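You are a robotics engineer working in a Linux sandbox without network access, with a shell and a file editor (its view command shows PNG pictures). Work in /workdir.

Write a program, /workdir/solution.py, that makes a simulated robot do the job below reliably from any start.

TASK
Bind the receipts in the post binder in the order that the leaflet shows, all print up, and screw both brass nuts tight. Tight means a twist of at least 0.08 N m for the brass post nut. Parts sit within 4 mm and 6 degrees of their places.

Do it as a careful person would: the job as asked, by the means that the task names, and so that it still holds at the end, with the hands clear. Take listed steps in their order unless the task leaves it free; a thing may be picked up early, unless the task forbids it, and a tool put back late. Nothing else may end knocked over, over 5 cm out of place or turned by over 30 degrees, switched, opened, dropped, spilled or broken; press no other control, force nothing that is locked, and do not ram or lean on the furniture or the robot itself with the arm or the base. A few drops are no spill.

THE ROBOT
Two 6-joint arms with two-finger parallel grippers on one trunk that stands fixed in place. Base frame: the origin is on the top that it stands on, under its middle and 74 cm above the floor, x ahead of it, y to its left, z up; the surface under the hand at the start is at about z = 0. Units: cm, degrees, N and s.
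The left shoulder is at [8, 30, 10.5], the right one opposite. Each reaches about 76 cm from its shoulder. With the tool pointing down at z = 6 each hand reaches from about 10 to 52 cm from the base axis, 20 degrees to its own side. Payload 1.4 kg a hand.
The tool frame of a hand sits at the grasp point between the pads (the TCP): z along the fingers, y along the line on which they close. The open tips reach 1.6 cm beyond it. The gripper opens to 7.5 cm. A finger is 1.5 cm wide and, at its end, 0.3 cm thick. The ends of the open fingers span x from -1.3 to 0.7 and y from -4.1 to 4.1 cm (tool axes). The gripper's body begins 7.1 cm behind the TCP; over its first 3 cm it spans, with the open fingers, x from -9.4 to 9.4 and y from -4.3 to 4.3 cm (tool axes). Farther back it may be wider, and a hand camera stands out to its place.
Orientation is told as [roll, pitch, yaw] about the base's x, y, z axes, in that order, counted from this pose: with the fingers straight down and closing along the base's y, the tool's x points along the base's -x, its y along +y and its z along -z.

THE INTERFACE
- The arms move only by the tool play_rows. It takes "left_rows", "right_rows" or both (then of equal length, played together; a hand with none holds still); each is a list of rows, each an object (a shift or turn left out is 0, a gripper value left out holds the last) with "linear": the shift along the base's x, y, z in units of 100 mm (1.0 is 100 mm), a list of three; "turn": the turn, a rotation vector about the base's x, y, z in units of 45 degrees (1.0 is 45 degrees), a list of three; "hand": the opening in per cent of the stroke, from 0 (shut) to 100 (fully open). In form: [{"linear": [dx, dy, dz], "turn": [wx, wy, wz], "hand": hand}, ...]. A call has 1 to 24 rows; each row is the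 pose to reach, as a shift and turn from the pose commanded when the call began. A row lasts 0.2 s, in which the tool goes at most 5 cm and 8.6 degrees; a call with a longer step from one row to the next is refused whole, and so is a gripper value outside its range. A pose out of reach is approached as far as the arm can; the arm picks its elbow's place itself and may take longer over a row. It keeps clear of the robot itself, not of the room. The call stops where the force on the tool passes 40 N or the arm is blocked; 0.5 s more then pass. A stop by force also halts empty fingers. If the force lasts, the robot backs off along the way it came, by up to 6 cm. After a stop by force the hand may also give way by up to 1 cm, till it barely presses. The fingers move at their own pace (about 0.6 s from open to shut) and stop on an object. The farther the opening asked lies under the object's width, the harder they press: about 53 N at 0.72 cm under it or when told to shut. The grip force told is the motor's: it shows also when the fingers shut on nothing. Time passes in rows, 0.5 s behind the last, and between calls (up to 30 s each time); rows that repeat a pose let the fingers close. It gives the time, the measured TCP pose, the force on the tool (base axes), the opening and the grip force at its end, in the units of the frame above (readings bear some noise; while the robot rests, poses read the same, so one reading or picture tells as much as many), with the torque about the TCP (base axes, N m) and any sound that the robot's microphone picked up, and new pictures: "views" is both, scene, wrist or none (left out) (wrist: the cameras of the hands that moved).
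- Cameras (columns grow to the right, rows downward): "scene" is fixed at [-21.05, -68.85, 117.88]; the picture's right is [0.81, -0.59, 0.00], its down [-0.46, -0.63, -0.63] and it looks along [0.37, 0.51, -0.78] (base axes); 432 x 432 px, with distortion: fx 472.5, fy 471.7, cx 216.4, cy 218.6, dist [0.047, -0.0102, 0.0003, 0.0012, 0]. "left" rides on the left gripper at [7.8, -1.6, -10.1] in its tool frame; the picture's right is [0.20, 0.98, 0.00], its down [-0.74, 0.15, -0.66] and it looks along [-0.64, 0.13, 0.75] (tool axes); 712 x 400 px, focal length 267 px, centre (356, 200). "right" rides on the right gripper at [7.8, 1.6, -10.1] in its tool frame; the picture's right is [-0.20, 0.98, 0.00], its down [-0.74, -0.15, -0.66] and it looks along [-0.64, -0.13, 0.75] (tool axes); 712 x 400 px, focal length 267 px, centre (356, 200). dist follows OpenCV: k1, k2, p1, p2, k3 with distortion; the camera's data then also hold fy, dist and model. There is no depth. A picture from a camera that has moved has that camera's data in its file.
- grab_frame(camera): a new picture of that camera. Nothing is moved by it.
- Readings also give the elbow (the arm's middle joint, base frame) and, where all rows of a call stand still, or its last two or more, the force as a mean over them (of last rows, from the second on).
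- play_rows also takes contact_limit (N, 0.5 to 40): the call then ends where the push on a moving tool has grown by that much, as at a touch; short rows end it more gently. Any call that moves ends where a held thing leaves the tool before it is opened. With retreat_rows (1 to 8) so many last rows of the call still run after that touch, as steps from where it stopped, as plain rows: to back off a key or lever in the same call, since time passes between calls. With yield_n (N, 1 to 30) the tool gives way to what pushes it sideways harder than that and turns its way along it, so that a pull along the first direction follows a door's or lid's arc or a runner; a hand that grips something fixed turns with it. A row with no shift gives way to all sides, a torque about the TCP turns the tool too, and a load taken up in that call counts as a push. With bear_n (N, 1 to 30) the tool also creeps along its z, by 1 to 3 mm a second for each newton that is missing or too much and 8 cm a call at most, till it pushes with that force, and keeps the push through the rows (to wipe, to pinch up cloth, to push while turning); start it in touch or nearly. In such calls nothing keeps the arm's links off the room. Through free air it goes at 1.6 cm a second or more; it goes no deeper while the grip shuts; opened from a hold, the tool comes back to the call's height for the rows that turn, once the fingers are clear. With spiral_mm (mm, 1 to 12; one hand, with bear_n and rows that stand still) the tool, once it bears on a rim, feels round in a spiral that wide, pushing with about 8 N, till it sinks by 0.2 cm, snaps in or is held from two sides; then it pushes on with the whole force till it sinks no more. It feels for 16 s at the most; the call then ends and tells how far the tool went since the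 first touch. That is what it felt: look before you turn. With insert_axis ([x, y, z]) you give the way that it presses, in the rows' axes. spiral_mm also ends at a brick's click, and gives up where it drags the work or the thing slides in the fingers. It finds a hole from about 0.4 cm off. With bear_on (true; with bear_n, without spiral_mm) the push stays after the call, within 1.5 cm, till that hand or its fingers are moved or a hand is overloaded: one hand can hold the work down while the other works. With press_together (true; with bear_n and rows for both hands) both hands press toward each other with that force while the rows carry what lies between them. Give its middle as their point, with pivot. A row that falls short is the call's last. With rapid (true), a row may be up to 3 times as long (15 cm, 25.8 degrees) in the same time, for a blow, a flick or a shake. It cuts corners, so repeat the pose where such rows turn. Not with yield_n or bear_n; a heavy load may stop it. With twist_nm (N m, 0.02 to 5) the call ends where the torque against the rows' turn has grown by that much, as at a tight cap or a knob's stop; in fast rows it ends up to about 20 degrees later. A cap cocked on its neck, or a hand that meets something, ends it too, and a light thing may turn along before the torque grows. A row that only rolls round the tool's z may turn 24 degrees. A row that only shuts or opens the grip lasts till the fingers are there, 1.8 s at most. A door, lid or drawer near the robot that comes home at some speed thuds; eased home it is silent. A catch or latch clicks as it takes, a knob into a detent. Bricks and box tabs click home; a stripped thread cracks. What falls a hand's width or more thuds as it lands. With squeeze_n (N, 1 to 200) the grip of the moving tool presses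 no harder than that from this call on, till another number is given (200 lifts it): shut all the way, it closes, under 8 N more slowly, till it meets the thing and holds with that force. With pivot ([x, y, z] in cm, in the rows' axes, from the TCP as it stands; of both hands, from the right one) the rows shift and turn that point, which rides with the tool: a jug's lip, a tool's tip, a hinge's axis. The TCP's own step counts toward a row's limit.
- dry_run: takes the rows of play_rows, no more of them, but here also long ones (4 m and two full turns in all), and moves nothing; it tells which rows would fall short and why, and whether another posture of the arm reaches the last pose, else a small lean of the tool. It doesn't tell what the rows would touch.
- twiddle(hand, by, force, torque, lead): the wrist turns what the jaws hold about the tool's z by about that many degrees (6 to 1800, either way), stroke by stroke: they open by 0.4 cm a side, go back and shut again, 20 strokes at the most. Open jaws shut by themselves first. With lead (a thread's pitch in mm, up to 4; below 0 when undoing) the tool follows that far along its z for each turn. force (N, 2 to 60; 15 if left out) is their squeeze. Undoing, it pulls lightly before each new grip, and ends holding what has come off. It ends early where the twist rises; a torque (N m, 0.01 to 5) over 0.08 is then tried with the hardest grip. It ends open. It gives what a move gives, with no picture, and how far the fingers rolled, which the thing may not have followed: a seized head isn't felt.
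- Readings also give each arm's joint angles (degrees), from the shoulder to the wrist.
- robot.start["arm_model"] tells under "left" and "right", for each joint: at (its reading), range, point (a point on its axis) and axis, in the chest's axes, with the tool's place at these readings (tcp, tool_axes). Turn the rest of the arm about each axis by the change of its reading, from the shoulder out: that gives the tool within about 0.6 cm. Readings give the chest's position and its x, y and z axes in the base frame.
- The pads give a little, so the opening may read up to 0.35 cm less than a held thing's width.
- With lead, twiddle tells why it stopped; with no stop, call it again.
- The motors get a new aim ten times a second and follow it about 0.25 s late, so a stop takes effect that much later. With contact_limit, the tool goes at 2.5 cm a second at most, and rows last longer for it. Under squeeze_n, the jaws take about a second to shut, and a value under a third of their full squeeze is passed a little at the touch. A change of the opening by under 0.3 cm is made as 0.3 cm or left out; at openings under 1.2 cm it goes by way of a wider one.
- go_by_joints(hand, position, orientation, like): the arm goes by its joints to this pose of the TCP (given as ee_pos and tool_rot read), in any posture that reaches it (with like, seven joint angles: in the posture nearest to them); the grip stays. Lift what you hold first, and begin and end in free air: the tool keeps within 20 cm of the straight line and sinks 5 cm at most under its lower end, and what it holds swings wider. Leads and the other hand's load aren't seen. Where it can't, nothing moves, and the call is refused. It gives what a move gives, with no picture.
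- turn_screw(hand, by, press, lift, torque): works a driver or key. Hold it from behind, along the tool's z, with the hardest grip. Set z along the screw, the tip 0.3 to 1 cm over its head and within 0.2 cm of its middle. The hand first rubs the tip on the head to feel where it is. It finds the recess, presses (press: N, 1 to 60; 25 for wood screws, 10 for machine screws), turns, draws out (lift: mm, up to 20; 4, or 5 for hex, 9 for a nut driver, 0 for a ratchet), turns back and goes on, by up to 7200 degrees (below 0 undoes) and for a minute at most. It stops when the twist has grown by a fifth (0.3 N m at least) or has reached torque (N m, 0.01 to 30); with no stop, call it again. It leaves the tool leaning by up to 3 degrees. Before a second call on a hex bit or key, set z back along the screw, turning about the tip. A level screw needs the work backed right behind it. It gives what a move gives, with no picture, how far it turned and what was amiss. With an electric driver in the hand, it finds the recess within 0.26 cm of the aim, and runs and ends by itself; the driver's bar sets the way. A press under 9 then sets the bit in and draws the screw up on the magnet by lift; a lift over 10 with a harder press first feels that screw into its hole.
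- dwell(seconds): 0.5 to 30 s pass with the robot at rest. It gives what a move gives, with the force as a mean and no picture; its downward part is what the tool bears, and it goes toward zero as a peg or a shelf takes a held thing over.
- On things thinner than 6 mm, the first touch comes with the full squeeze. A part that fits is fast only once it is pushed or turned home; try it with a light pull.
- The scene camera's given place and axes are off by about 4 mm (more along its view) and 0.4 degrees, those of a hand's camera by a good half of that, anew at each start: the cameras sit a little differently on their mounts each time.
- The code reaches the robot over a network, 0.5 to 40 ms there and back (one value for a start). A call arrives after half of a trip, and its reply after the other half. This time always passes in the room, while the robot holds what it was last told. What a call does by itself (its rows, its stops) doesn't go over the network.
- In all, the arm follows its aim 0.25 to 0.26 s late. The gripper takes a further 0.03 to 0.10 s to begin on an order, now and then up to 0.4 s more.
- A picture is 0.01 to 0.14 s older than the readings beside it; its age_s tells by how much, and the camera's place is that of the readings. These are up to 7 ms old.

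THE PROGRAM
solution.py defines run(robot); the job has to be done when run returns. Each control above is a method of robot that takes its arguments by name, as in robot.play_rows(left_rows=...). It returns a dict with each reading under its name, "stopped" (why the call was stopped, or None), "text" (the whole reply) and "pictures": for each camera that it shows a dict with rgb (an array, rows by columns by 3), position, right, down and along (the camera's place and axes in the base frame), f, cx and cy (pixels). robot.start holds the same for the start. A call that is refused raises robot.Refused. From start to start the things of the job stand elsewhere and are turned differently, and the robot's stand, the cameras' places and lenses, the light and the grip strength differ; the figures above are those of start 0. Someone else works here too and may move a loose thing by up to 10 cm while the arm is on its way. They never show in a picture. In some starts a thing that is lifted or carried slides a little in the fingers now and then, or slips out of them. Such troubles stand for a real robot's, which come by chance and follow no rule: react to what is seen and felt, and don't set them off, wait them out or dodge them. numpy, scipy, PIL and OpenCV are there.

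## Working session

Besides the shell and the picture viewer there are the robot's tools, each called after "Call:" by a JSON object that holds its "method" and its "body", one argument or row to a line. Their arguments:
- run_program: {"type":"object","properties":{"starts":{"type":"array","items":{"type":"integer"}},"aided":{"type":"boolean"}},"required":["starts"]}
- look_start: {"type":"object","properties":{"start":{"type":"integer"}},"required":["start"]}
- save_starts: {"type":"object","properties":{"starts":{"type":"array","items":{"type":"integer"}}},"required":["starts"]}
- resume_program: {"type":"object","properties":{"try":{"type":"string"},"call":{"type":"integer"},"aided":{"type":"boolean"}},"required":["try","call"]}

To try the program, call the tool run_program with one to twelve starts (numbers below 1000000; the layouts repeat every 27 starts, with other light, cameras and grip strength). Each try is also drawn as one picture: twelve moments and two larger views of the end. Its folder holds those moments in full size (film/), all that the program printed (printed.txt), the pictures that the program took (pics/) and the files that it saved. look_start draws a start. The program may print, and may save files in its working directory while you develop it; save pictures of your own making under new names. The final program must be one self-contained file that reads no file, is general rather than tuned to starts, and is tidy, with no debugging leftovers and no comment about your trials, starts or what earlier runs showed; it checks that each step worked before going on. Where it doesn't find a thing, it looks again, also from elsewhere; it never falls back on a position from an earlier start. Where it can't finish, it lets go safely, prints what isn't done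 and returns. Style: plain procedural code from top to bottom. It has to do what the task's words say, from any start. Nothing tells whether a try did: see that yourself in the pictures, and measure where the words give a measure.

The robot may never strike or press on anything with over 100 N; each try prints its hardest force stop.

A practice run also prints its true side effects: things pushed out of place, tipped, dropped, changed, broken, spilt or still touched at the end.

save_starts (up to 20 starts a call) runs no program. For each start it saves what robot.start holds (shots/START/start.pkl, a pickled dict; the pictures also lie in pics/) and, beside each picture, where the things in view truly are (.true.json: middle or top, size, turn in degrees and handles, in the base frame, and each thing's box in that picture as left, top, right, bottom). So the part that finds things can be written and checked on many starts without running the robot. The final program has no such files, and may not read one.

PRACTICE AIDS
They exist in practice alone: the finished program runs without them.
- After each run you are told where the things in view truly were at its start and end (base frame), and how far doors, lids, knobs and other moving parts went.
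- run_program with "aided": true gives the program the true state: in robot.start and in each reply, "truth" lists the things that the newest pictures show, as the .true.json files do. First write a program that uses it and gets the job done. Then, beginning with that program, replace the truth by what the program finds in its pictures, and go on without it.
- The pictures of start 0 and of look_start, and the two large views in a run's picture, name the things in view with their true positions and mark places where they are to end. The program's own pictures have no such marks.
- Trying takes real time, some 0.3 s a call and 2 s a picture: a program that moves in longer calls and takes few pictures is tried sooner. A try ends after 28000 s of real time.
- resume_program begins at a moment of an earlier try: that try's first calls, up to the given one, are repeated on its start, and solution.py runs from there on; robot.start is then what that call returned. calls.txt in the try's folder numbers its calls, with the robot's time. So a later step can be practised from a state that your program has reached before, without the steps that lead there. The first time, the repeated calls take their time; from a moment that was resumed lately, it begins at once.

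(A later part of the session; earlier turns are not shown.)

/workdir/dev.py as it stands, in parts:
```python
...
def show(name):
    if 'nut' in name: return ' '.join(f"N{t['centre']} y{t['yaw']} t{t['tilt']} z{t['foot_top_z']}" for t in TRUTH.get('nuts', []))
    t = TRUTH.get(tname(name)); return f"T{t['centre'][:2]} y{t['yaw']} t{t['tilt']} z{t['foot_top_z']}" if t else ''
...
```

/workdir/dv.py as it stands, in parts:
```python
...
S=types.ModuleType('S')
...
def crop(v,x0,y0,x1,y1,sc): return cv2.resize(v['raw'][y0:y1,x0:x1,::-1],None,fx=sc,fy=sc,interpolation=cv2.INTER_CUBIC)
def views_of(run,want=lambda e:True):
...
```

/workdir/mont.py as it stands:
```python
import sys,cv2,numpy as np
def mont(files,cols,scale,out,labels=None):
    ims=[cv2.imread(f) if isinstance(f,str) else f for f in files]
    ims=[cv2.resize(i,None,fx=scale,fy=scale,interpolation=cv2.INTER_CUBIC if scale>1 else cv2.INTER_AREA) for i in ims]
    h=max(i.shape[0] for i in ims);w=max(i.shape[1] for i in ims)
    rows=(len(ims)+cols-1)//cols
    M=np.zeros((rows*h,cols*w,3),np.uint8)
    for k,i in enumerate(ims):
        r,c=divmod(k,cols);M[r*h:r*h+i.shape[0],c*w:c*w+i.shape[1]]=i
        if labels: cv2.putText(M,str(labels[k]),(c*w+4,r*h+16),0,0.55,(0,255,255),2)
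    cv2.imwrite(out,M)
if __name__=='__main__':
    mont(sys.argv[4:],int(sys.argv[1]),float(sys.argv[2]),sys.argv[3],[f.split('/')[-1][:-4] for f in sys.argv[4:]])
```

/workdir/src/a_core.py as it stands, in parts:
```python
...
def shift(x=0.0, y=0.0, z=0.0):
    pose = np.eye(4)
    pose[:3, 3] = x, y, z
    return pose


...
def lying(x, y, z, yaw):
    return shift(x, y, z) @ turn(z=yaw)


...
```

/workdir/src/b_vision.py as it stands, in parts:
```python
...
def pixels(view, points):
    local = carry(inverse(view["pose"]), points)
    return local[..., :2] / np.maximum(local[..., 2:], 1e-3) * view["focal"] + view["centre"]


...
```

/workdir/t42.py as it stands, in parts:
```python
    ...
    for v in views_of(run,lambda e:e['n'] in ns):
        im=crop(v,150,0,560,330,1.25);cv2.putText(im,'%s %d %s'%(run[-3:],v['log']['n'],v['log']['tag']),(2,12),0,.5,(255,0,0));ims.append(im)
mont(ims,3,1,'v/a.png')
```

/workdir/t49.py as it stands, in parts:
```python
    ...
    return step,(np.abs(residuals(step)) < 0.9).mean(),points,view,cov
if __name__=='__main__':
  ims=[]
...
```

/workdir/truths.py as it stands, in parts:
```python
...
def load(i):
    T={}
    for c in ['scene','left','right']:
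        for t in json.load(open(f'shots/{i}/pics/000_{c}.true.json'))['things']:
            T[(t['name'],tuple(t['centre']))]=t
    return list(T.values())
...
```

Call:
{"method": "run_program", "body": {
  "starts": [216,218,219,221,222,227,229,230,233,239,240,241],
  "aided": true
}}

```text
start 216: the program ran to its end; ended at 1833 s after 844 calls; force stops 0; side effects: none; picture: runs/033_start216/film.png
truly, at the start (base frame, cm): green tab card middle [24.2, 39.5, 1.4], turned 9.0 degrees; green banded receipt bundle middle [39.1, -38.7, 0.5], turned 35.0 degrees; orange tab card middle [47.6, 31.4, 1.4], turned -11.0 degrees; orange banded receipt bundle middle [22.5, -25.1, 0.5], turned 23.0 degrees; blue tab card middle [26.8, 22.5, 1.4], turned 9.0 degrees; blue banded receipt bundle middle [61.9, -27.4, 0.5], turned 103.0 degrees; red tab card middle [46.0, 23.0, 1.4], turned -11.0 degrees; red banded receipt bundle middle [17.6, 0.3, 0.5], turned -56.0 degrees; yellow tab card middle [25.5, 31.0, 1.4], turned 9.0 degrees; yellow banded receipt bundle middle [41.6, -14.4, 0.5], turned 10.0 degrees; binder front cover middle [48.5, 40.0, 1.6], turned -11.0 degrees; steel clamp strip middle [49.0, -3.0, 1.6], turned -117.0 degrees; brass post nut middle [45.6, -24.4, 0.7], turned -151.0 degrees; brass post nut middle [37.8, -26.4, 0.7], turned -145.0 degrees; card rest middle [46.9, 31.6, 0.7], turned -101.0 degrees; card rest middle [24.8, 30.9, 0.7], turned -81.0 degrees
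truly, at the end (base frame, cm): green tab card middle [32.4, 2.6, 0.8], turned -90.0 degrees; green banded receipt bundle middle [32.4, 3.1, 1.3], turned -90.0 degrees; orange banded receipt bundle middle [32.4, 3.3, 2.4], turned -90.0 degrees; blue tab card middle [32.4, 2.6, 3.0], turned -90.0 degrees; blue banded receipt bundle middle [32.5, 3.2, 3.5], turned -90.0 degrees; red banded receipt bundle middle [32.4, 3.3, 4.6], turned -90.0 degrees; yellow tab card middle [32.4, 2.4, 5.1], turned -90.0 degrees; yellow banded receipt bundle middle [32.5, 3.3, 5.7], turned -90.0 degrees; binder front cover middle [32.4, 3.3, 6.4], turned -90.0 degrees; steel clamp strip middle [34.1, 3.2, 6.9], turned -90.0 degrees; brass post nut middle [34.1, -0.8, 8.0], turned -10.0 degrees; brass post nut middle [34.1, 7.2, 8.0], turned 15.0 degrees; small black stamp middle [23.0, 51.5, 2.9], turned -83.0 degrees; small orange stamp middle [23.0, 58.5, 2.9], turned -90.0 degrees; small red stamp middle [30.5, 51.5, 2.9], turned -83.0 degrees; black gear middle [25.5, -58.0, 1.0], turned -90.0 degrees
orange bundle - the binder is not to be seen
yellow card - it is not where it was
yellow card - it is not where it was
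yellow card - it is not where it was
strip - the holes do not find the studs
The receipts are bound and both nuts are tight.

start 218: the program ran to its end; ended at 1544 s after 657 calls; force stops 0; side effects: none; picture: runs/033_start218/film.png
truly, at the start (base frame, cm): green tab card middle [20.1, 23.1, 1.4], turned 29.0 degrees; green banded receipt bundle middle [42.7, -39.0, 0.5], turned 3.0 degrees; orange tab card middle [46.0, 10.5, 1.4], turned -1.0 degrees; orange banded receipt bundle middle [18.0, -45.5, 0.5], turned 64.0 degrees; blue tab card middle [28.5, 8.1, 1.4], turned 29.0 degrees; blue banded receipt bundle middle [45.1, -54.8, 0.5], turned -67.0 degrees; red tab card middle [45.9, 1.9, 1.4], turned -1.0 degrees; red banded receipt bundle middle [24.6, -28.2, 0.5], turned 175.0 degrees; yellow tab card middle [24.3, 15.6, 1.4], turned 29.0 degrees; yellow banded receipt bundle middle [43.1, -26.6, 0.5], turned -171.0 degrees; binder front cover middle [45.4, 19.2, 1.6], turned -1.0 degrees; steel clamp strip middle [46.2, -12.7, 1.6], turned -106.0 degrees; brass post nut middle [21.9, -15.5, 0.7], turned -21.0 degrees; brass post nut middle [33.5, -53.9, 0.7], turned 148.0 degrees; small red stamp middle [30.5, 36.5, 2.9], turned -83.0 degrees; small stamp wheel middle [45.0, 40.5, 1.5], turned -70.0 degrees
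truly, at the end (base frame, cm): green tab card middle [32.2, -12.8, 0.8], turned -90.0 degrees; green banded receipt bundle middle [32.3, -12.1, 1.3], turned -90.0 degrees; orange tab card middle [32.2, -12.7, 1.9], turned -90.0 degrees; orange banded receipt bundle middle [32.3, -12.1, 2.4], turned -90.0 degrees; blue tab card middle [32.3, -12.7, 3.0], turned -91.0 degrees; blue banded receipt bundle middle [32.3, -12.0, 3.5], turned -90.0 degrees; red tab card middle [32.2, -12.7, 4.0], turned -90.0 degrees; red banded receipt bundle middle [32.3, -12.1, 4.6], turned -89.0 degrees; yellow tab card middle [32.2, -12.7, 5.1], turned -90.0 degrees; yellow banded receipt bundle middle [32.2, -12.1, 5.7], turned -90.0 degrees; binder front cover middle [32.2, -12.1, 6.4], turned -90.0 degrees; steel clamp strip middle [34.0, -12.0, 6.9], turned -90.0 degrees; brass post nut middle [34.0, -8.1, 8.0], turned 66.0 degrees; brass post nut middle [34.0, -16.1, 8.0], turned -146.0 degrees; small orange stamp middle [23.0, 43.5, 2.9], turned -90.0 degrees; small black stamp middle [23.0, 36.5, 2.9], turned -83.0 degrees
strip - it is not where it was
The receipts are bound and both nuts are tight.

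start 219: the program ran to its end; ended at 1971 s after 902 calls; force stops 0; side effects: none; picture: runs/033_start219/film.png
truly, at the start (base frame, cm): green tab card middle [21.7, 40.7, 1.4], turned -1.0 degrees; green banded receipt bundle middle [45.0, -14.8, 0.5], turned -4.0 degrees; orange tab card middle [46.5, 35.9, 1.4], turned -2.0 degrees; orange banded receipt bundle middle [17.3, -9.5, 0.5], turned -25.0 degrees; blue tab card middle [21.5, 23.5, 1.4], turned -1.0 degrees; blue banded receipt bundle middle [39.7, -29.4, 0.5], turned -108.0 degrees; red tab card middle [46.1, 27.3, 1.4], turned -2.0 degrees; red banded receipt bundle middle [54.6, -33.2, 0.5], turned -116.0 degrees; yellow tab card middle [21.6, 32.1, 1.4], turned -1.0 degrees; yellow banded receipt bundle middle [46.5, -7.2, 0.5], turned 0.0 degrees; binder front cover middle [46.1, 44.5, 1.6], turned -2.0 degrees; steel clamp strip middle [43.1, 4.1, 1.6], turned -110.0 degrees; brass post nut middle [22.2, -31.1, 0.7], turned -83.0 degrees; card rest middle [45.8, 35.9, 0.7], turned -92.0 degrees; card rest middle [20.9, 32.1, 0.7], turned -91.0 degrees; binder back board middle [32.5, 7.4, 4.1], turned -90.0 degrees
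truly, at the end (base frame, cm): green tab card middle [32.1, 7.3, 0.8], turned -91.0 degrees; green banded receipt bundle middle [32.2, 8.1, 1.3], turned -91.0 degrees; orange tab card middle [32.3, 7.4, 1.9], turned -92.0 degrees; orange banded receipt bundle middle [32.2, 8.0, 2.4], turned -92.0 degrees; blue tab card middle [32.2, 7.3, 3.0], turned -91.0 degrees; blue banded receipt bundle middle [32.2, 8.0, 3.5], turned -91.0 degrees; red tab card middle [32.2, 7.4, 4.0], turned -92.0 degrees; red banded receipt bundle middle [32.2, 8.0, 4.6], turned -92.0 degrees; yellow tab card middle [32.2, 7.3, 5.1], turned -92.0 degrees; yellow banded receipt bundle middle [32.2, 8.1, 5.7], turned -91.0 degrees; binder front cover middle [32.2, 8.1, 6.4], turned -92.0 degrees; steel clamp strip middle [33.9, 8.0, 6.9], turned 88.0 degrees; brass post nut middle [33.8, 4.0, 8.0], turned 161.0 degrees; brass post nut middle [34.0, 12.0, 8.0], turned 101.0 degrees; small black stamp middle [23.0, 56.5, 2.9], turned -83.0 degrees; black gear middle [25.5, -53.0, 1.0], turned -90.0 degrees
orange bundle - it is not where it was
orange bundle - the holes do not find the studs
orange bundle - it is not to be seen in the fingers
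The receipts are bound and both nuts are tight.

start 221: the program ran to its end; ended at 1526 s after 703 calls; force stops 1, the hardest at 40 N; side effects: none; picture: runs/033_start221/film.png
truly, at the start (base frame, cm): green tab card middle [14.9, 61.0, 1.4], turned 23.0 degrees; green banded receipt bundle middle [48.3, -2.1, 0.5], turned -109.0 degrees; orange tab card middle [47.2, 51.8, 1.4], turned 0.0 degrees; orange banded receipt bundle middle [16.9, 11.4, 0.5], turned 12.0 degrees; blue tab card middle [21.6, 45.1, 1.4], turned 23.0 degrees; blue banded receipt bundle middle [33.4, -4.5, 0.5], turned -70.0 degrees; red tab card middle [47.2, 43.2, 1.4], turned 0.0 degrees; red banded receipt bundle middle [19.1, -10.2, 0.5], turned 140.0 degrees; yellow tab card middle [18.3, 53.1, 1.4], turned 23.0 degrees; yellow banded receipt bundle middle [42.5, 12.3, 0.5], turned 9.0 degrees; binder front cover middle [46.5, 60.4, 1.6], turned 0.0 degrees; steel clamp strip middle [40.6, 31.4, 1.6], turned -89.0 degrees; brass post nut middle [61.0, 2.0, 0.7], turned 165.0 degrees; brass post nut middle [51.4, -14.3, 0.7], turned -101.0 degrees; bar rest middle [40.6, 31.4, 0.7], turned -89.0 degrees; binder back board middle [32.5, 27.4, 4.1], turned -90.0 degrees
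truly, at the end (base frame, cm): green tab card middle [32.8, 26.9, 0.8], turned -94.0 degrees; green banded receipt bundle middle [32.7, 27.6, 1.3], turned -94.0 degrees; orange tab card middle [32.8, 26.9, 1.9], turned -94.0 degrees; orange banded receipt bundle middle [32.9, 27.7, 2.4], turned -93.0 degrees; blue tab card middle [32.8, 27.0, 3.0], turned -94.0 degrees; blue banded receipt bundle middle [32.8, 27.6, 3.5], turned -94.0 degrees; red tab card middle [32.8, 26.9, 4.0], turned -94.0 degrees; red banded receipt bundle middle [32.8, 27.7, 4.6], turned -94.0 degrees; yellow tab card middle [32.8, 26.9, 5.1], turned -94.0 degrees; yellow banded receipt bundle middle [32.8, 27.6, 5.7], turned -94.0 degrees; binder front cover middle [32.8, 27.6, 6.4], turned -94.0 degrees; steel clamp strip middle [34.5, 27.6, 6.9], turned 87.0 degrees; brass post nut middle [34.2, 23.6, 8.0], turned -152.0 degrees; brass post nut middle [34.8, 31.6, 8.0], turned -95.0 degrees; black gear middle [25.5, -33.0, 1.0], turned -90.0 degrees; card rest middle [17.6, 52.8, 0.7], turned -67.0 degrees
green bundle - another grip is needed
cover - the fingers do not get down beside it
The receipts are bound and both nuts are tight.

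start 222: the program ran to its end; ended at 1141 s after 572 calls; force stops 0; side effects: none; picture: runs/033_start222/film.png
truly, at the start (base frame, cm): green tab card middle [29.1, 51.7, 1.4], turned -6.0 degrees; green banded receipt bundle middle [38.5, -18.3, 0.5], turned -9.0 degrees; orange tab card middle [47.1, 43.2, 1.4], turned 0.0 degrees; orange banded receipt bundle middle [53.9, -8.7, 0.5], turned -175.0 degrees; blue tab card middle [27.3, 34.6, 1.4], turned -6.0 degrees; blue banded receipt bundle middle [11.8, -11.8, 0.5], turned 100.0 degrees; red tab card middle [47.0, 34.6, 1.4], turned 0.0 degrees; red banded receipt bundle middle [14.0, 4.6, 0.5], turned 114.0 degrees; yellow tab card middle [28.2, 43.2, 1.4], turned -6.0 degrees; yellow banded receipt bundle middle [44.7, 3.6, 0.5], turned -176.0 degrees; binder front cover middle [46.4, 51.8, 1.6], turned 0.0 degrees; steel clamp strip middle [41.7, 14.3, 1.6], turned -72.0 degrees; brass post nut middle [59.1, -15.9, 0.7], turned -170.0 degrees; brass post nut middle [30.5, -5.5, 0.7], turned -70.0 degrees; binder back board middle [32.5, 17.4, 4.1], turned -90.0 degrees; bar rest middle [41.7, 14.3, 0.7], turned -72.0 degrees
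truly, at the end (base frame, cm): green banded receipt bundle middle [32.4, 17.9, 1.3], turned -91.0 degrees; orange banded receipt bundle middle [32.3, 17.9, 2.4], turned -91.0 degrees; blue banded receipt bundle middle [32.3, 18.0, 3.5], turned -90.0 degrees; red tab card middle [32.3, 17.2, 4.0], turned -90.0 degrees; red banded receipt bundle middle [32.4, 17.9, 4.6], turned -90.0 degrees; yellow banded receipt bundle middle [32.3, 17.9, 5.7], turned -90.0 degrees; binder front cover middle [32.3, 18.0, 6.4], turned -91.0 degrees; steel clamp strip middle [41.7, 14.3, 1.6], turned -72.0 degrees; brass post nut middle [59.1, -15.9, 0.7], turned -170.0 degrees; brass post nut middle [30.5, -5.5, 0.7], turned -70.0 degrees; black gear middle [25.5, -43.0, 1.0], turned -90.0 degrees; blue gear middle [33.5, -43.0, 0.9], turned -90.0 degrees; card rest middle [27.5, 43.2, 0.7], turned -96.0 degrees; small black stamp middle [23.0, 66.5, 2.9], turned -83.0 degrees; small red stamp middle [30.5, 66.5, 2.9], turned -83.0 degrees; bearing bar middle [29.5, -62.0, 0.5], turned -90.0 degrees
blue bundle - another grip is needed
strip - it is not where it was
strip - the strip is not to be found
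strip - the strip is not to be found
strip - the strip is not to be found
Not done: strip is not on the posts; first nut is not on the posts; second nut is not on the posts

start 227: the program ran to its end; ended at 1681 s after 737 calls; force stops 0; side effects: none; picture: runs/033_start227/film.png
truly, at the start (base frame, cm): green tab card middle [15.4, 65.0, 1.4], turned 12.0 degrees; green banded receipt bundle middle [44.4, 18.1, 0.5], turned -138.0 degrees; orange tab card middle [47.8, 64.4, 1.4], turned -9.0 degrees; orange banded receipt bundle middle [28.1, 14.7, 0.5], turned 0.0 degrees; blue tab card middle [19.1, 48.2, 1.4], turned 12.0 degrees; blue banded receipt bundle middle [59.7, -4.3, 0.5], turned 79.0 degrees; red tab card middle [46.4, 55.9, 1.4], turned -9.0 degrees; red banded receipt bundle middle [20.3, 26.8, 0.5], turned -11.0 degrees; yellow tab card middle [17.2, 56.6, 1.4], turned 12.0 degrees; yellow banded receipt bundle middle [29.5, 6.3, 0.5], turned -4.0 degrees; binder front cover middle [48.5, 73.0, 1.6], turned -9.0 degrees; steel clamp strip middle [48.2, 37.4, 1.6], turned -114.0 degrees; brass post nut middle [29.1, -6.8, 0.7], turned -178.0 degrees; brass post nut middle [43.4, -1.4, 0.7], turned -142.0 degrees; blue gear middle [33.5, -23.0, 0.9], turned -90.0 degrees; binder back board middle [32.5, 37.4, 4.1], turned -90.0 degrees
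truly, at the end (base frame, cm): green tab card middle [32.8, 36.9, 0.8], turned -94.0 degrees; green banded receipt bundle middle [32.9, 37.7, 1.3], turned -94.0 degrees; orange tab card middle [32.9, 37.0, 1.9], turned -94.0 degrees; orange banded receipt bundle middle [32.8, 37.7, 2.4], turned -94.0 degrees; blue tab card middle [32.9, 37.0, 3.0], turned -94.0 degrees; blue banded receipt bundle middle [32.9, 37.7, 3.5], turned -94.0 degrees; red tab card middle [32.9, 37.0, 4.0], turned -94.0 degrees; red banded receipt bundle middle [32.8, 37.7, 4.6], turned -94.0 degrees; yellow tab card middle [32.9, 37.0, 5.1], turned -94.0 degrees; yellow banded receipt bundle middle [32.9, 37.8, 5.7], turned -94.0 degrees; binder front cover middle [32.9, 37.8, 6.4], turned -94.0 degrees; steel clamp strip middle [34.5, 37.6, 6.9], turned -94.0 degrees; brass post nut middle [34.3, 33.6, 8.0], turned -16.0 degrees; brass post nut middle [34.8, 41.6, 8.0], turned 2.0 degrees; black gear middle [25.5, -23.0, 1.0], turned -90.0 degrees; card rest middle [16.5, 56.4, 0.7], turned -78.0 degrees
first nut - a move was stopped
while clearing up - a pose is out of reach
while clearing up - a pose is out of reach
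while clearing up - a pose is out of reach
The receipts are bound and both nuts are tight.

start 229: the program ran to its end; ended at 2021 s after 912 calls; force stops 0; side effects: none; picture: runs/033_start229/film.png
truly, at the start (base frame, cm): green tab card middle [20.6, 40.5, 1.4], turned 19.0 degrees; green banded receipt bundle middle [55.4, -19.6, 0.5], turned 2.0 degrees; orange tab card middle [47.2, 31.8, 1.4], turned 0.0 degrees; orange banded receipt bundle middle [22.5, -12.2, 0.5], turned 28.0 degrees; blue tab card middle [26.2, 24.2, 1.4], turned 19.0 degrees; blue banded receipt bundle middle [32.8, -28.8, 0.5], turned -29.0 degrees; red tab card middle [47.2, 23.2, 1.4], turned 0.0 degrees; red banded receipt bundle middle [17.1, 10.1, 0.5], turned 10.0 degrees; yellow tab card middle [23.4, 32.3, 1.4], turned 19.0 degrees; yellow banded receipt bundle middle [42.3, -7.3, 0.5], turned 1.0 degrees; binder front cover middle [46.5, 40.4, 1.6], turned 0.0 degrees; steel clamp strip middle [46.3, 3.2, 1.6], turned -102.0 degrees; brass post nut middle [39.2, 10.8, 0.7], turned -137.0 degrees; brass post nut middle [55.7, -28.8, 0.7], turned -140.0 degrees; card rest middle [46.5, 31.8, 0.7], turned -90.0 degrees; card rest middle [22.7, 32.1, 0.7], turned -71.0 degrees
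truly, at the end (base frame, cm): green tab card middle [32.4, 7.2, 0.8], turned -92.0 degrees; green banded receipt bundle middle [32.4, 7.9, 1.3], turned -92.0 degrees; orange tab card middle [32.5, 7.2, 1.9], turned -92.0 degrees; orange banded receipt bundle middle [32.5, 7.9, 2.4], turned -92.0 degrees; blue tab card middle [32.5, 7.1, 3.0], turned -92.0 degrees; blue banded receipt bundle middle [32.6, 7.9, 3.5], turned -91.0 degrees; red tab card middle [32.4, 7.1, 4.0], turned -92.0 degrees; red banded receipt bundle middle [32.5, 7.8, 4.6], turned -92.0 degrees; yellow tab card middle [32.4, 7.1, 5.1], turned -92.0 degrees; yellow banded receipt bundle middle [32.5, 7.8, 5.7], turned -92.0 degrees; binder front cover middle [32.5, 7.8, 6.4], turned -92.0 degrees; steel clamp strip middle [34.2, 7.8, 6.9], turned 88.0 degrees; brass post nut middle [34.1, 3.8, 8.0], turned -89.0 degrees; brass post nut middle [34.3, 11.8, 8.0], turned -95.0 degrees; small black stamp middle [23.0, 56.5, 2.9], turned -83.0 degrees; black gear middle [25.5, -53.0, 1.0], turned -90.0 degrees
green bundle - another grip is needed
orange bundle - a move was stopped
yellow bundle - the holes do not find the studs
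strip - it is not where it was
first nut - it is not where it was
first nut - it is not where it was
second nut - it is not where it was
The receipts are bound and both nuts are tight.

start 230: the program ran to its end; ended at 1716 s after 749 calls; force stops 0; side effects: none; picture: runs/033_start230/film.png
truly, at the start (base frame, cm): green tab card middle [17.2, 11.4, 1.4], turned 22.0 degrees; green banded receipt bundle middle [44.0, -44.8, 0.5], turned 73.0 degrees; orange tab card middle [47.2, 1.8, 1.4], turned 0.0 degrees; orange banded receipt bundle middle [29.6, -46.7, 0.5], turned 11.0 degrees; blue tab card middle [23.6, -4.6, 1.4], turned 22.0 degrees; blue banded receipt bundle middle [17.4, -56.3, 0.5], turned -2.0 degrees; red tab card middle [47.2, -6.8, 1.4], turned 0.0 degrees; red banded receipt bundle middle [20.2, -18.6, 0.5], turned 25.0 degrees; yellow tab card middle [20.4, 3.4, 1.4], turned 22.0 degrees; yellow banded receipt bundle middle [59.1, -55.7, 0.5], turned 14.0 degrees; binder front cover middle [46.5, 10.4, 1.6], turned 0.0 degrees; steel clamp strip middle [41.9, -18.1, 1.6], turned -101.0 degrees; brass post nut middle [41.1, -31.1, 0.7], turned 87.0 degrees; brass post nut middle [47.6, -55.7, 0.7], turned -49.0 degrees; small stamp wheel middle [45.0, 30.5, 1.5], turned -70.0 degrees; small red stamp middle [30.5, 26.5, 2.9], turned -83.0 degrees
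truly, at the end (base frame, cm): green banded receipt bundle middle [32.3, -22.0, 1.3], turned -90.0 degrees; orange banded receipt bundle middle [32.3, -21.9, 2.4], turned -90.0 degrees; steel clamp strip middle [34.1, -22.0, 6.9], turned -90.0 degrees; small blue stamp middle [30.5, 33.5, 2.9], turned -90.0 degrees; small orange stamp middle [23.0, 33.5, 2.9], turned -90.0 degrees; small red stamp middle [30.5, 26.5, 2.9], turned -83.0 degrees; small black stamp middle [23.0, 26.5, 2.9], turned -83.0 degrees; small yellow stamp middle [30.5, 40.5, 2.9], turned -97.0 degrees; small green stamp middle [23.0, 40.5, 2.9], turned -97.0 degrees; black top knob middle [22.0, 50.0, 1.5], turned 90.0 degrees; small stamp wheel middle [45.0, 30.5, 1.5], turned -70.0 degrees; carousel foot middle [33.5, 54.0, 10.4], turned -90.0 degrees; short wooden sleeve middle [49.0, 49.0, 2.3], turned 90.0 degrees; card rest middle [19.1, 4.5, 0.7], turned -68.0 degrees; binder back board middle [32.4, -22.6, 4.1], turned -90.0 degrees; card rest middle [46.5, 1.8, 0.7], turned -90.0 degrees
orange card - another grip is needed
blue bundle - a move was stopped
cover - the fingers do not get down beside it
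strip - it is not where it was
The receipts are bound and both nuts are tight.

start 233: the program ran to its end; ended at 1569 s after 696 calls; force stops 0; side effects: none; picture: runs/033_start233/film.png
truly, at the start (base frame, cm): green tab card middle [15.0, 68.5, 1.4], turned 17.0 degrees; green banded receipt bundle middle [18.6, 39.2, 0.5], turned -170.0 degrees; orange tab card middle [46.8, 62.3, 1.4], turned 1.0 degrees; orange banded receipt bundle middle [19.6, 14.5, 0.5], turned 178.0 degrees; blue tab card middle [20.0, 52.1, 1.4], turned 17.0 degrees; blue banded receipt bundle middle [28.2, -0.2, 0.5], turned 24.0 degrees; red tab card middle [47.0, 53.7, 1.4], turned 1.0 degrees; red banded receipt bundle middle [18.8, 30.0, 0.5], turned -8.0 degrees; yellow tab card middle [17.5, 60.3, 1.4], turned 17.0 degrees; yellow banded receipt bundle middle [42.9, 21.0, 0.5], turned -170.0 degrees; binder front cover middle [45.9, 70.8, 1.6], turned 1.0 degrees; steel clamp strip middle [43.5, 41.6, 1.6], turned -98.0 degrees; brass post nut middle [42.4, 13.8, 0.7], turned 30.0 degrees; brass post nut middle [53.1, -1.5, 0.7], turned 66.0 degrees; card rest middle [16.8, 60.1, 0.7], turned -73.0 degrees; blue gear middle [33.5, -23.0, 0.9], turned -90.0 degrees
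truly, at the end (base frame, cm): green tab card middle [31.9, 37.1, 0.8], turned -93.0 degrees; green banded receipt bundle middle [31.9, 37.7, 1.3], turned -93.0 degrees; orange tab card middle [32.0, 37.1, 1.9], turned -93.0 degrees; orange banded receipt bundle middle [31.9, 37.7, 2.4], turned -93.0 degrees; blue tab card middle [31.9, 37.0, 3.0], turned -93.0 degrees; blue banded receipt bundle middle [32.0, 37.7, 3.5], turned -94.0 degrees; red tab card middle [31.9, 37.0, 4.0], turned -93.0 degrees; red banded receipt bundle middle [32.0, 37.7, 4.6], turned -93.0 degrees; yellow tab card middle [32.0, 37.1, 5.1], turned -93.0 degrees; yellow banded receipt bundle middle [31.9, 37.7, 5.7], turned -93.0 degrees; binder front cover middle [32.1, 37.8, 6.4], turned -93.0 degrees; steel clamp strip middle [33.7, 37.7, 6.9], turned -93.0 degrees; brass post nut middle [33.5, 33.7, 8.0], turned 56.0 degrees; brass post nut middle [33.9, 41.7, 8.0], turned 138.0 degrees; black gear middle [25.5, -23.0, 1.0], turned -90.0 degrees; blue gear middle [33.5, -23.0, 0.9], turned -90.0 degrees
The receipts are bound and both nuts are tight.

start 239: the program ran to its end; ended at 719 s after 352 calls; force stops 0; side effects: none; picture: runs/033_start239/film.png
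truly, at the start (base frame, cm): green tab card middle [16.9, 11.6, 1.4], turned 10.0 degrees; green banded receipt bundle middle [54.0, -64.3, 0.5], turned 140.0 degrees; orange tab card middle [47.1, 2.7, 1.4], turned -1.0 degrees; orange banded receipt bundle middle [26.6, -43.5, 0.5], turned 7.0 degrees; blue tab card middle [19.9, -5.3, 1.4], turned 10.0 degrees; blue banded receipt bundle middle [35.3, -57.0, 0.5], turned -12.0 degrees; red tab card middle [46.9, -5.9, 1.4], turned -1.0 degrees; red banded receipt bundle middle [16.3, -21.5, 0.5], turned 7.0 degrees; yellow tab card middle [18.4, 3.2, 1.4], turned 10.0 degrees; yellow banded receipt bundle middle [44.4, -40.9, 0.5], turned -61.0 degrees; binder front cover middle [46.5, 11.3, 1.6], turned -1.0 degrees; steel clamp strip middle [49.3, -23.6, 1.6], turned -92.0 degrees; brass post nut middle [7.7, -53.6, 0.7], turned -84.0 degrees; brass post nut middle [46.0, -53.6, 0.7], turned -131.0 degrees; small stamp wheel middle [45.0, 30.5, 1.5], turned -70.0 degrees; small blue stamp middle [30.5, 33.5, 2.9], turned -90.0 degrees
truly, at the end (base frame, cm): green tab card middle [32.5, -22.7, 0.8], turned -90.0 degrees; green banded receipt bundle middle [32.4, -22.1, 1.4], turned -90.0 degrees; orange tab card middle [20.0, -60.8, 0.1], turned -61.0 degrees; orange banded receipt bundle middle [26.6, -43.5, 0.5], turned 7.0 degrees; blue tab card middle [19.9, -5.3, 1.4], turned 10.0 degrees; blue banded receipt bundle middle [35.3, -57.0, 0.5], turned -12.0 degrees; red tab card middle [46.9, -5.9, 1.4], turned -1.0 degrees; red banded receipt bundle middle [16.3, -21.5, 0.5], turned 7.0 degrees; yellow tab card middle [18.4, 3.2, 1.4], turned 10.0 degrees; yellow banded receipt bundle middle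 [44.4, -40.9, 0.5], turned -61.0 degrees; binder front cover middle [46.5, 11.3, 1.6], turned -1.0 degrees; steel clamp strip middle [49.3, -23.6, 1.6], turned -92.0 degrees; brass post nut middle [7.7, -53.6, 0.7], turned -84.0 degrees; brass post nut middle [46.0, -53.6, 0.7], turned -131.0 degrees; small orange stamp middle [23.0, 33.5, 2.9], turned -90.0 degrees; small blue stamp middle [30.5, 33.5, 2.9], turned -90.0 degrees
orange card - another grip is needed
orange card - it is not where it was
orange card - the orange card is not to be found
orange card - the orange card is not to be found
orange card - the orange card is not to be found
Not done: orange card is not on the posts; orange bundle is not on the posts; blue card is not on the posts; blue bundle is not on the posts; red card is not on the posts; red bundle is not on the posts; yellow card is not on the posts; yellow bundle is not on the posts; cover is not on the posts; strip is not on the posts; first nut is not on the posts; second nut is not on the posts

start 240: the program ran to its end; ended at 1571 s after 679 calls; force stops 0; side effects: none; picture: runs/033_start240/film.png
truly, at the start (base frame, cm): green tab card middle [20.6, 37.3, 1.4], turned -8.0 degrees; green banded receipt bundle middle [50.8, -19.7, 0.5], turned 172.0 degrees; orange tab card middle [47.2, 31.8, 1.4], turned 0.0 degrees; orange banded receipt bundle middle [35.9, -10.6, 0.5], turned 51.0 degrees; blue tab card middle [18.1, 20.3, 1.4], turned -8.0 degrees; blue banded receipt bundle middle [23.3, -32.3, 0.5], turned 130.0 degrees; red tab card middle [47.2, 23.2, 1.4], turned 0.0 degrees; red banded receipt bundle middle [15.1, -1.0, 0.5], turned 102.0 degrees; yellow tab card middle [19.4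, 28.8, 1.4], turned -8.0 degrees; yellow banded receipt bundle middle [53.2, -32.8, 0.5], turned -162.0 degrees; binder front cover middle [46.5, 40.4, 1.6], turned 0.0 degrees; steel clamp strip middle [50.4, 10.5, 1.6], turned -82.0 degrees; brass post nut middle [40.9, -35.7, 0.7], turned 130.0 degrees; card rest middle [46.5, 31.8, 0.7], turned -90.0 degrees; card rest middle [18.7, 28.9, 0.7], turned -98.0 degrees; bar rest middle [50.4, 10.5, 0.7], turned -82.0 degrees
truly, at the end (base frame, cm): green tab card middle [32.4, 7.4, 0.8], turned -91.0 degrees; green banded receipt bundle middle [32.6, 7.9, 1.3], turned -91.0 degrees; orange tab card middle [32.4, 7.3, 1.9], turned -91.0 degrees; orange banded receipt bundle middle [32.5, 8.0, 2.4], turned -91.0 degrees; blue tab card middle [32.5, 7.3, 3.0], turned -91.0 degrees; blue banded receipt bundle middle [32.5, 7.9, 3.5], turned -92.0 degrees; red tab card middle [32.6, 7.3, 4.0], turned -90.0 degrees; red banded receipt bundle middle [32.6, 8.0, 4.6], turned -90.0 degrees; yellow tab card middle [32.6, 7.3, 5.1], turned -90.0 degrees; yellow banded receipt bundle middle [32.5, 7.9, 5.7], turned -91.0 degrees; binder front cover middle [32.6, 8.1, 6.4], turned -91.0 degrees; steel clamp strip middle [34.2, 7.9, 6.9], turned -91.0 degrees; brass post nut middle [34.2, 4.0, 8.0], turned -97.0 degrees; brass post nut middle [34.3, 12.0, 8.0], turned -162.0 degrees; small black stamp middle [23.0, 56.5, 2.9], turned -83.0 degrees; black gear middle [25.5, -53.0, 1.0], turned -90.0 degrees
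The receipts are bound and both nuts are tight.

start 241: the program ran to its end; ended at 1280 s after 638 calls; force stops 0; side effects: none; picture: runs/033_start241/film.png
truly, at the start (base frame, cm): green tab card middle [20.1, 41.6, 1.4], turned -3.0 degrees; green banded receipt bundle middle [41.9, -27.3, 0.5], turned -91.0 degrees; orange tab card middle [47.2, 36.8, 1.4], turned 0.0 degrees; orange banded receipt bundle middle [19.7, -20.7, 0.5], turned -5.0 degrees; blue tab card middle [19.0, 24.5, 1.4], turned -3.0 degrees; blue banded receipt bundle middle [56.8, -25.2, 0.5], turned 42.0 degrees; red tab card middle [47.2, 28.2, 1.4], turned 0.0 degrees; red banded receipt bundle middle [18.2, -3.9, 0.5], turned -5.0 degrees; yellow tab card middle [19.6, 33.1, 1.4], turned -3.0 degrees; yellow banded receipt bundle middle [44.7, -9.4, 0.5], turned -94.0 degrees; binder front cover middle [46.5, 45.4, 1.6], turned 0.0 degrees; steel clamp strip middle [48.0, 8.4, 1.6], turned -92.0 degrees; brass post nut middle [38.9, 6.9, 0.7], turned -153.0 degrees; brass post nut middle [37.0, -7.1, 0.7], turned 14.0 degrees; card rest middle [46.5, 36.8, 0.7], turned -90.0 degrees; binder back board middle [32.5, 12.4, 4.1], turned -90.0 degrees
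truly, at the end (base frame, cm): green tab card middle [32.4, 12.4, 0.8], turned -90.0 degrees; green banded receipt bundle middle [32.4, 13.1, 1.3], turned -90.0 degrees; orange tab card middle [32.4, 12.4, 1.9], turned -90.0 degrees; orange banded receipt bundle middle [32.4, 13.0, 2.4], turned -90.0 degrees; blue tab card middle [32.5, 12.4, 3.0], turned -90.0 degrees; blue banded receipt bundle middle [32.5, 13.1, 3.5], turned -90.0 degrees; red tab card middle [32.4, 12.3, 4.0], turned -90.0 degrees; red banded receipt bundle middle [32.4, 13.1, 4.6], turned -90.0 degrees; yellow tab card middle [32.4, 12.4, 5.1], turned -90.0 degrees; yellow banded receipt bundle middle [32.5, 13.1, 5.7], turned -89.0 degrees; binder front cover middle [32.4, 13.1, 6.4], turned -90.0 degrees; steel clamp strip middle [48.0, 8.4, 1.6], turned -92.0 degrees; brass post nut middle [38.9, 6.9, 0.7], turned -153.0 degrees; brass post nut middle [37.0, -7.1, 0.7], turned 14.0 degrees; black gear middle [25.5, -48.0, 1.0], turned -90.0 degrees; blue gear middle [33.5, -48.0, 0.9], turned -90.0 degrees
yellow card - another grip is needed
strip - the strip is not to be found
strip - the strip is not to be found
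strip - the strip is not to be found
Not done: strip is not on the posts; first nut is not on the posts; second nut is not on the posts
```

```bash
cd /workdir; for s in 216 218 219 221 222 227 229 230 233 239 240 241; do echo "$s $(tail -1 runs/033_start$s/notes.txt) | $(grep TROUBLE runs/033_start$s/notes.txt | sed 's/ [0-9]*s\] TROUBLE/]/; s/the //g; s/it is //' | cut -c1-42| tr '\n' ' ')"; done | cut -c1-420; grep -h '!!' runs/033_start*/notes.txt | cut -c1-230 | head -14
```

```text
216 [844 1833s] end 3728 s cpu 76 14 2 | [164] orange bundle binder is not to be se [308] yellow card not where it was [337] yellow card not where it was [363] yellow card not where it was [537] strip holes do not find studs 
218 [657 1544s] end 3402 s cpu 57 14 2 | [361] strip not where it was 
219 [902 1971s] end 4102 s cpu 63 14 2 | [152] orange bundle not where it was [228] orange bundle holes do not find stud [246] orange bundle not to be seen in fing 
221 [703 1526s] end 3434 s cpu 54 14 2 | [76] green bundle another grip is needed [373] cover fingers do not get down beside 
222 [572 1141s] end 981 s cpu 64 11 0 | [203] blue bundle another grip is needed [367] strip not where it was [435] strip strip is not to be found [502] strip strip is not to be found [569] strip strip is not to be found 
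227 [737 1681s] end 4111 s cpu 53 14 2 | [419] first nut a move was stopped [420] recover a pose is out of reach [421] recover a pose is out of reach [422] recover a pose is out of reach 
229 [912 2021s] end 4205 s cpu 72 14 2 | [80] green bundle another grip is needed [159] orange bundle a move was stopped [412] yellow bundle holes do not find stud [491] strip not where it was [537] first nut not where it was [551] first nut not where it was [738] second nut not where it was 
230 [749 1716s] end 4014 s cpu 56 14 2 | [98] orange card another grip is needed [194] blue bundle a move was stopped [378] cover fingers do not get down beside [419] strip not where it was 
233 [696 1568s] end 3724 s cpu 51 14 2 | 
239 [352 719s] end 508 s cpu 43 2 0 | [121] orange card another grip is needed [151] orange card not where it was [217] orange card orange card is not to be [282] orange card orange card is not to be [349] orange card orange card is not to be 
240 [679 1571s] end 3540 s cpu 52 14 2 | 
241 [638 1280s] end 1184 s cpu 74 11 0 | [303] yellow card another grip is needed [495] strip strip is not to be found [565] strip strip is not to be found [635] strip strip is not to be found 
[394 712s]    !! play_rows stopped in row 6 (left hand): the force on the tool passed its limit at 40 N (the readings are from after the stop); the commanded pose is now the measured one ['stopped in row 6 (left hand): the force o
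[419 786s]    !! play_rows None ['left hand out of reach, approached as far as the arm can: row 4 (row 4: joint 6 at its end (1 is at the shoulder); short by 0.1 cm and 8.0 degrees)']
[159 328s]    !! play_rows stopped in row 5 (left hand): the held thing left the tool; the commanded pose is now the measured one ['stopped in row 5 (left hand): the held thing left the tool; the commanded pose is now the measured
[194 386s]    !! play_rows stopped in row 5 (right hand): the held thing left the tool; the commanded pose is now the measured one ['stopped in row 5 (right hand): the held thing left the tool; the commanded pose is now the measur
```

View /workdir/runs/033_start230/film.png

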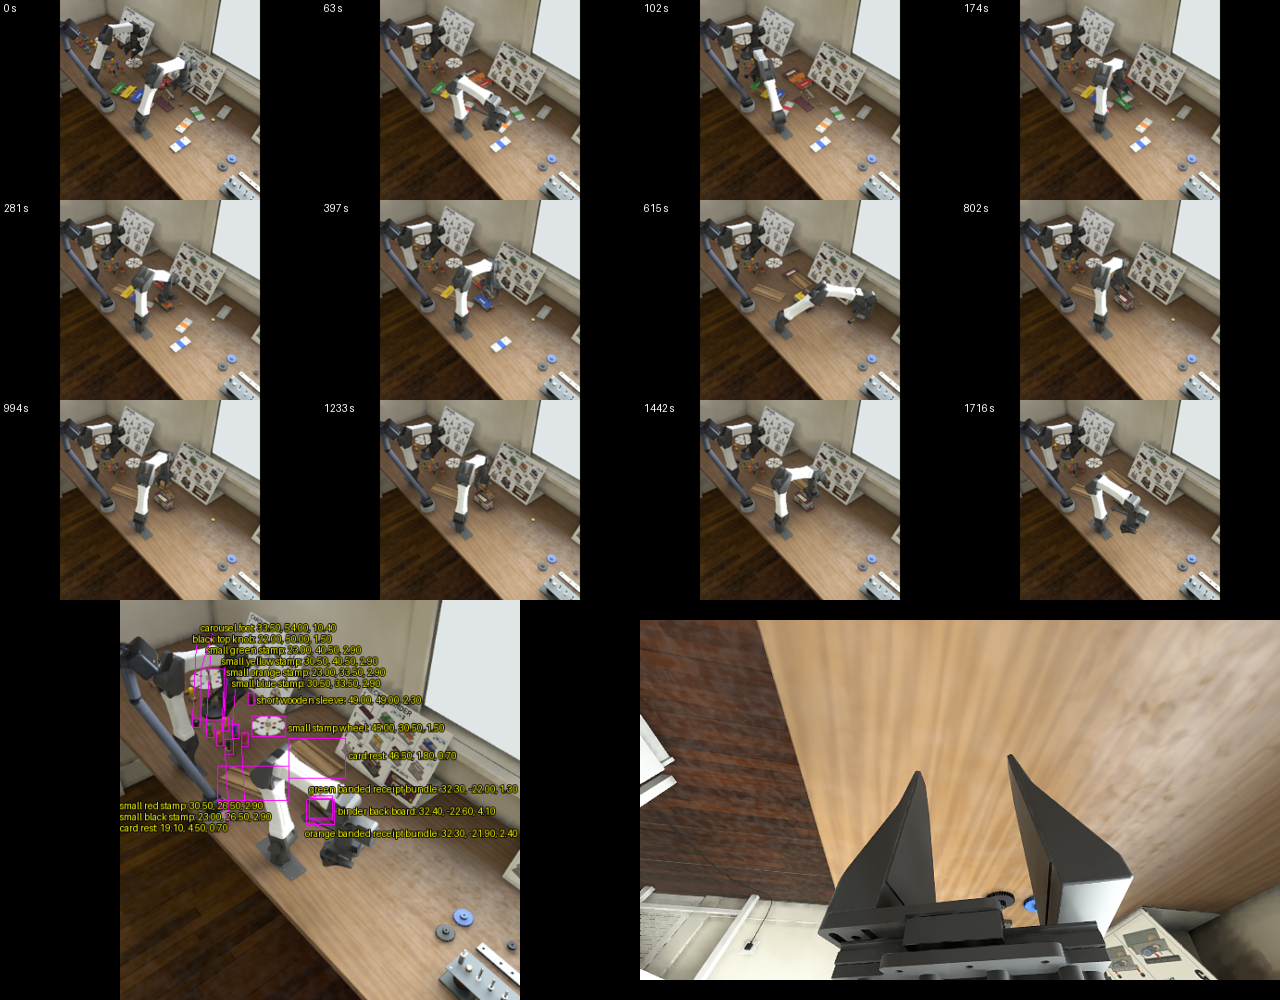

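```bash
cd /workdir; cat why.py; cat > t69.py <<'E'
from dv import *
# crops around the true place of a thing: name run:n,n ...
name=sys.argv[1];tn={'board':'binder back board','cover':'binder front cover','strip':'steel clamp strip'}.get(name,name.replace(' card',' tab card').replace(' bundle',' banded receipt bundle'))
def true_pose(t,kind):
    p=S.lying(*t['centre'][:2],t['foot_top_z'][1],t['yaw'])
    return p@S.shift(x=-0.7) if 'card' in kind else p
if __name__=='__main__':
  ims=[]
  for arg in sys.argv[2:]:
    run,ns=arg.split(':');ns=[int(x) for x in ns.split(',')]
    for v in views_of(run if '_' in run else '033_start'+run,lambda e:e['n'] in ns):
        t=v['log']['truth'][tn];u=S.pixels(v,np.array(t['centre'],float));x0=int(np.clip(u[0]-130,0,452));y0=int(np.clip(u[1]-100,0,200))
        im=crop(v,x0,y0,x0+260,y0+200,1.3);cv2.putText(im,'%s %d %s'%(run[-3:],v['log']['n'],v['log']['tag']),(2,12),0,.5,(255,0,0));ims.append(im)
  mont(ims,4,1,'v/a.png')
E
python3 - <<'E'
import pickle
for s,lo,hi in ((218,350,368),(222,358,380),(229,482,498),(230,410,425),(241,425,440)):
    print(s,[(e['n'],e['hand'][0],e['tag']) for e in pickle.load(open(f'/workdir/runs/033_start{s}/log.pkl','rb')) if lo<=e['n']<=hi])
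E
```

```text
from dv import *
from lay import nm
# why.py RUN kind n n n : candidates and fit quality
run,kind=sys.argv[1:3];ns=[int(x) for x in sys.argv[3:]];ims=[]
for v in views_of(run,lambda e:e['n'] in ns):
    sh=S.SHAPES[kind];mid=v['pose'][:3,3]+22*v['pose'][:3,2];im=v['raw'][...,::-1].copy()
    for g in S.candidates(v,sh,S.lying_heights(kind)[0],mid,26,5):
        g=g[0] if isinstance(g,tuple) else g
        f=S.fit(v,sh,g,{"nut": [1, 1, 0.2, 1, 1, 0.1], "strip": [1, 1, 0.7, 1, 3, 5]}.get(kind,[1,1,1,4,4,5]));o=S.turned_round(sh,f['pose'])
        col=(S.shows_colour(v,sh,g),S.shows_colour(v,sh,f['pose'])) if sh['colour'] in S.HUES else ''
        print(v['log']['n'],g[:3,3],round(S.yaw_of(g)),'->',f['pose'][:3,3],S.turn_of(f['pose']),'ag %.2f seen %.2f marks %.2f %.2f'%(f['agree'],f['seen'],S.marks(v,kind,f['pose']),S.marks(v,kind,o)),col,S.spot(v,v['hue'],f['pose'],(0,-2,0),.3))
        draw(im,v,sh,f['pose'])
    ims.append(im)
mont(ims,2,1,'v/a.png')
218 [(351, 'l', 'bind'), (356, 'r', 'measure_binder'), (359, 'r', 'close_in'), (361, 'r', 'look_at'), (366, 'r', 'look_at'), (368, 'r', 'look_at')]
222 [(359, 'l', 'bind'), (362, 'l', 'measure_binder'), (365, 'l', 'close_in'), (367, 'l', 'look_at'), (372, 'l', 'look_at'), (374, 'l', 'look_at'), (377, 'r', 'look_at')]
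229 [(483, 'l', 'measure_binder'), (486, 'l', 'close_in'), (489, 'l', 'close_in'), (491, 'l', 'look_at'), (496, 'l', 'look_at')]
230 [(411, 'r', 'bind'), (414, 'r', 'measure_binder'), (417, 'r', 'close_in'), (419, 'r', 'look_at'), (424, 'r', 'look_at')]
241 [(427, 'l', 'bind'), (429, 'l', 'look_at'), (432, 'r', 'look_at'), (435, 'l', 'look_at'), (438, 'r', 'look_at')]
```

```bash
cd /workdir; python3 t69.py strip 218:359,361,366 222:365,367,372,374 229:486,489,491 230:417,419,424 241:429,432,435
```

```text
(no output)
```

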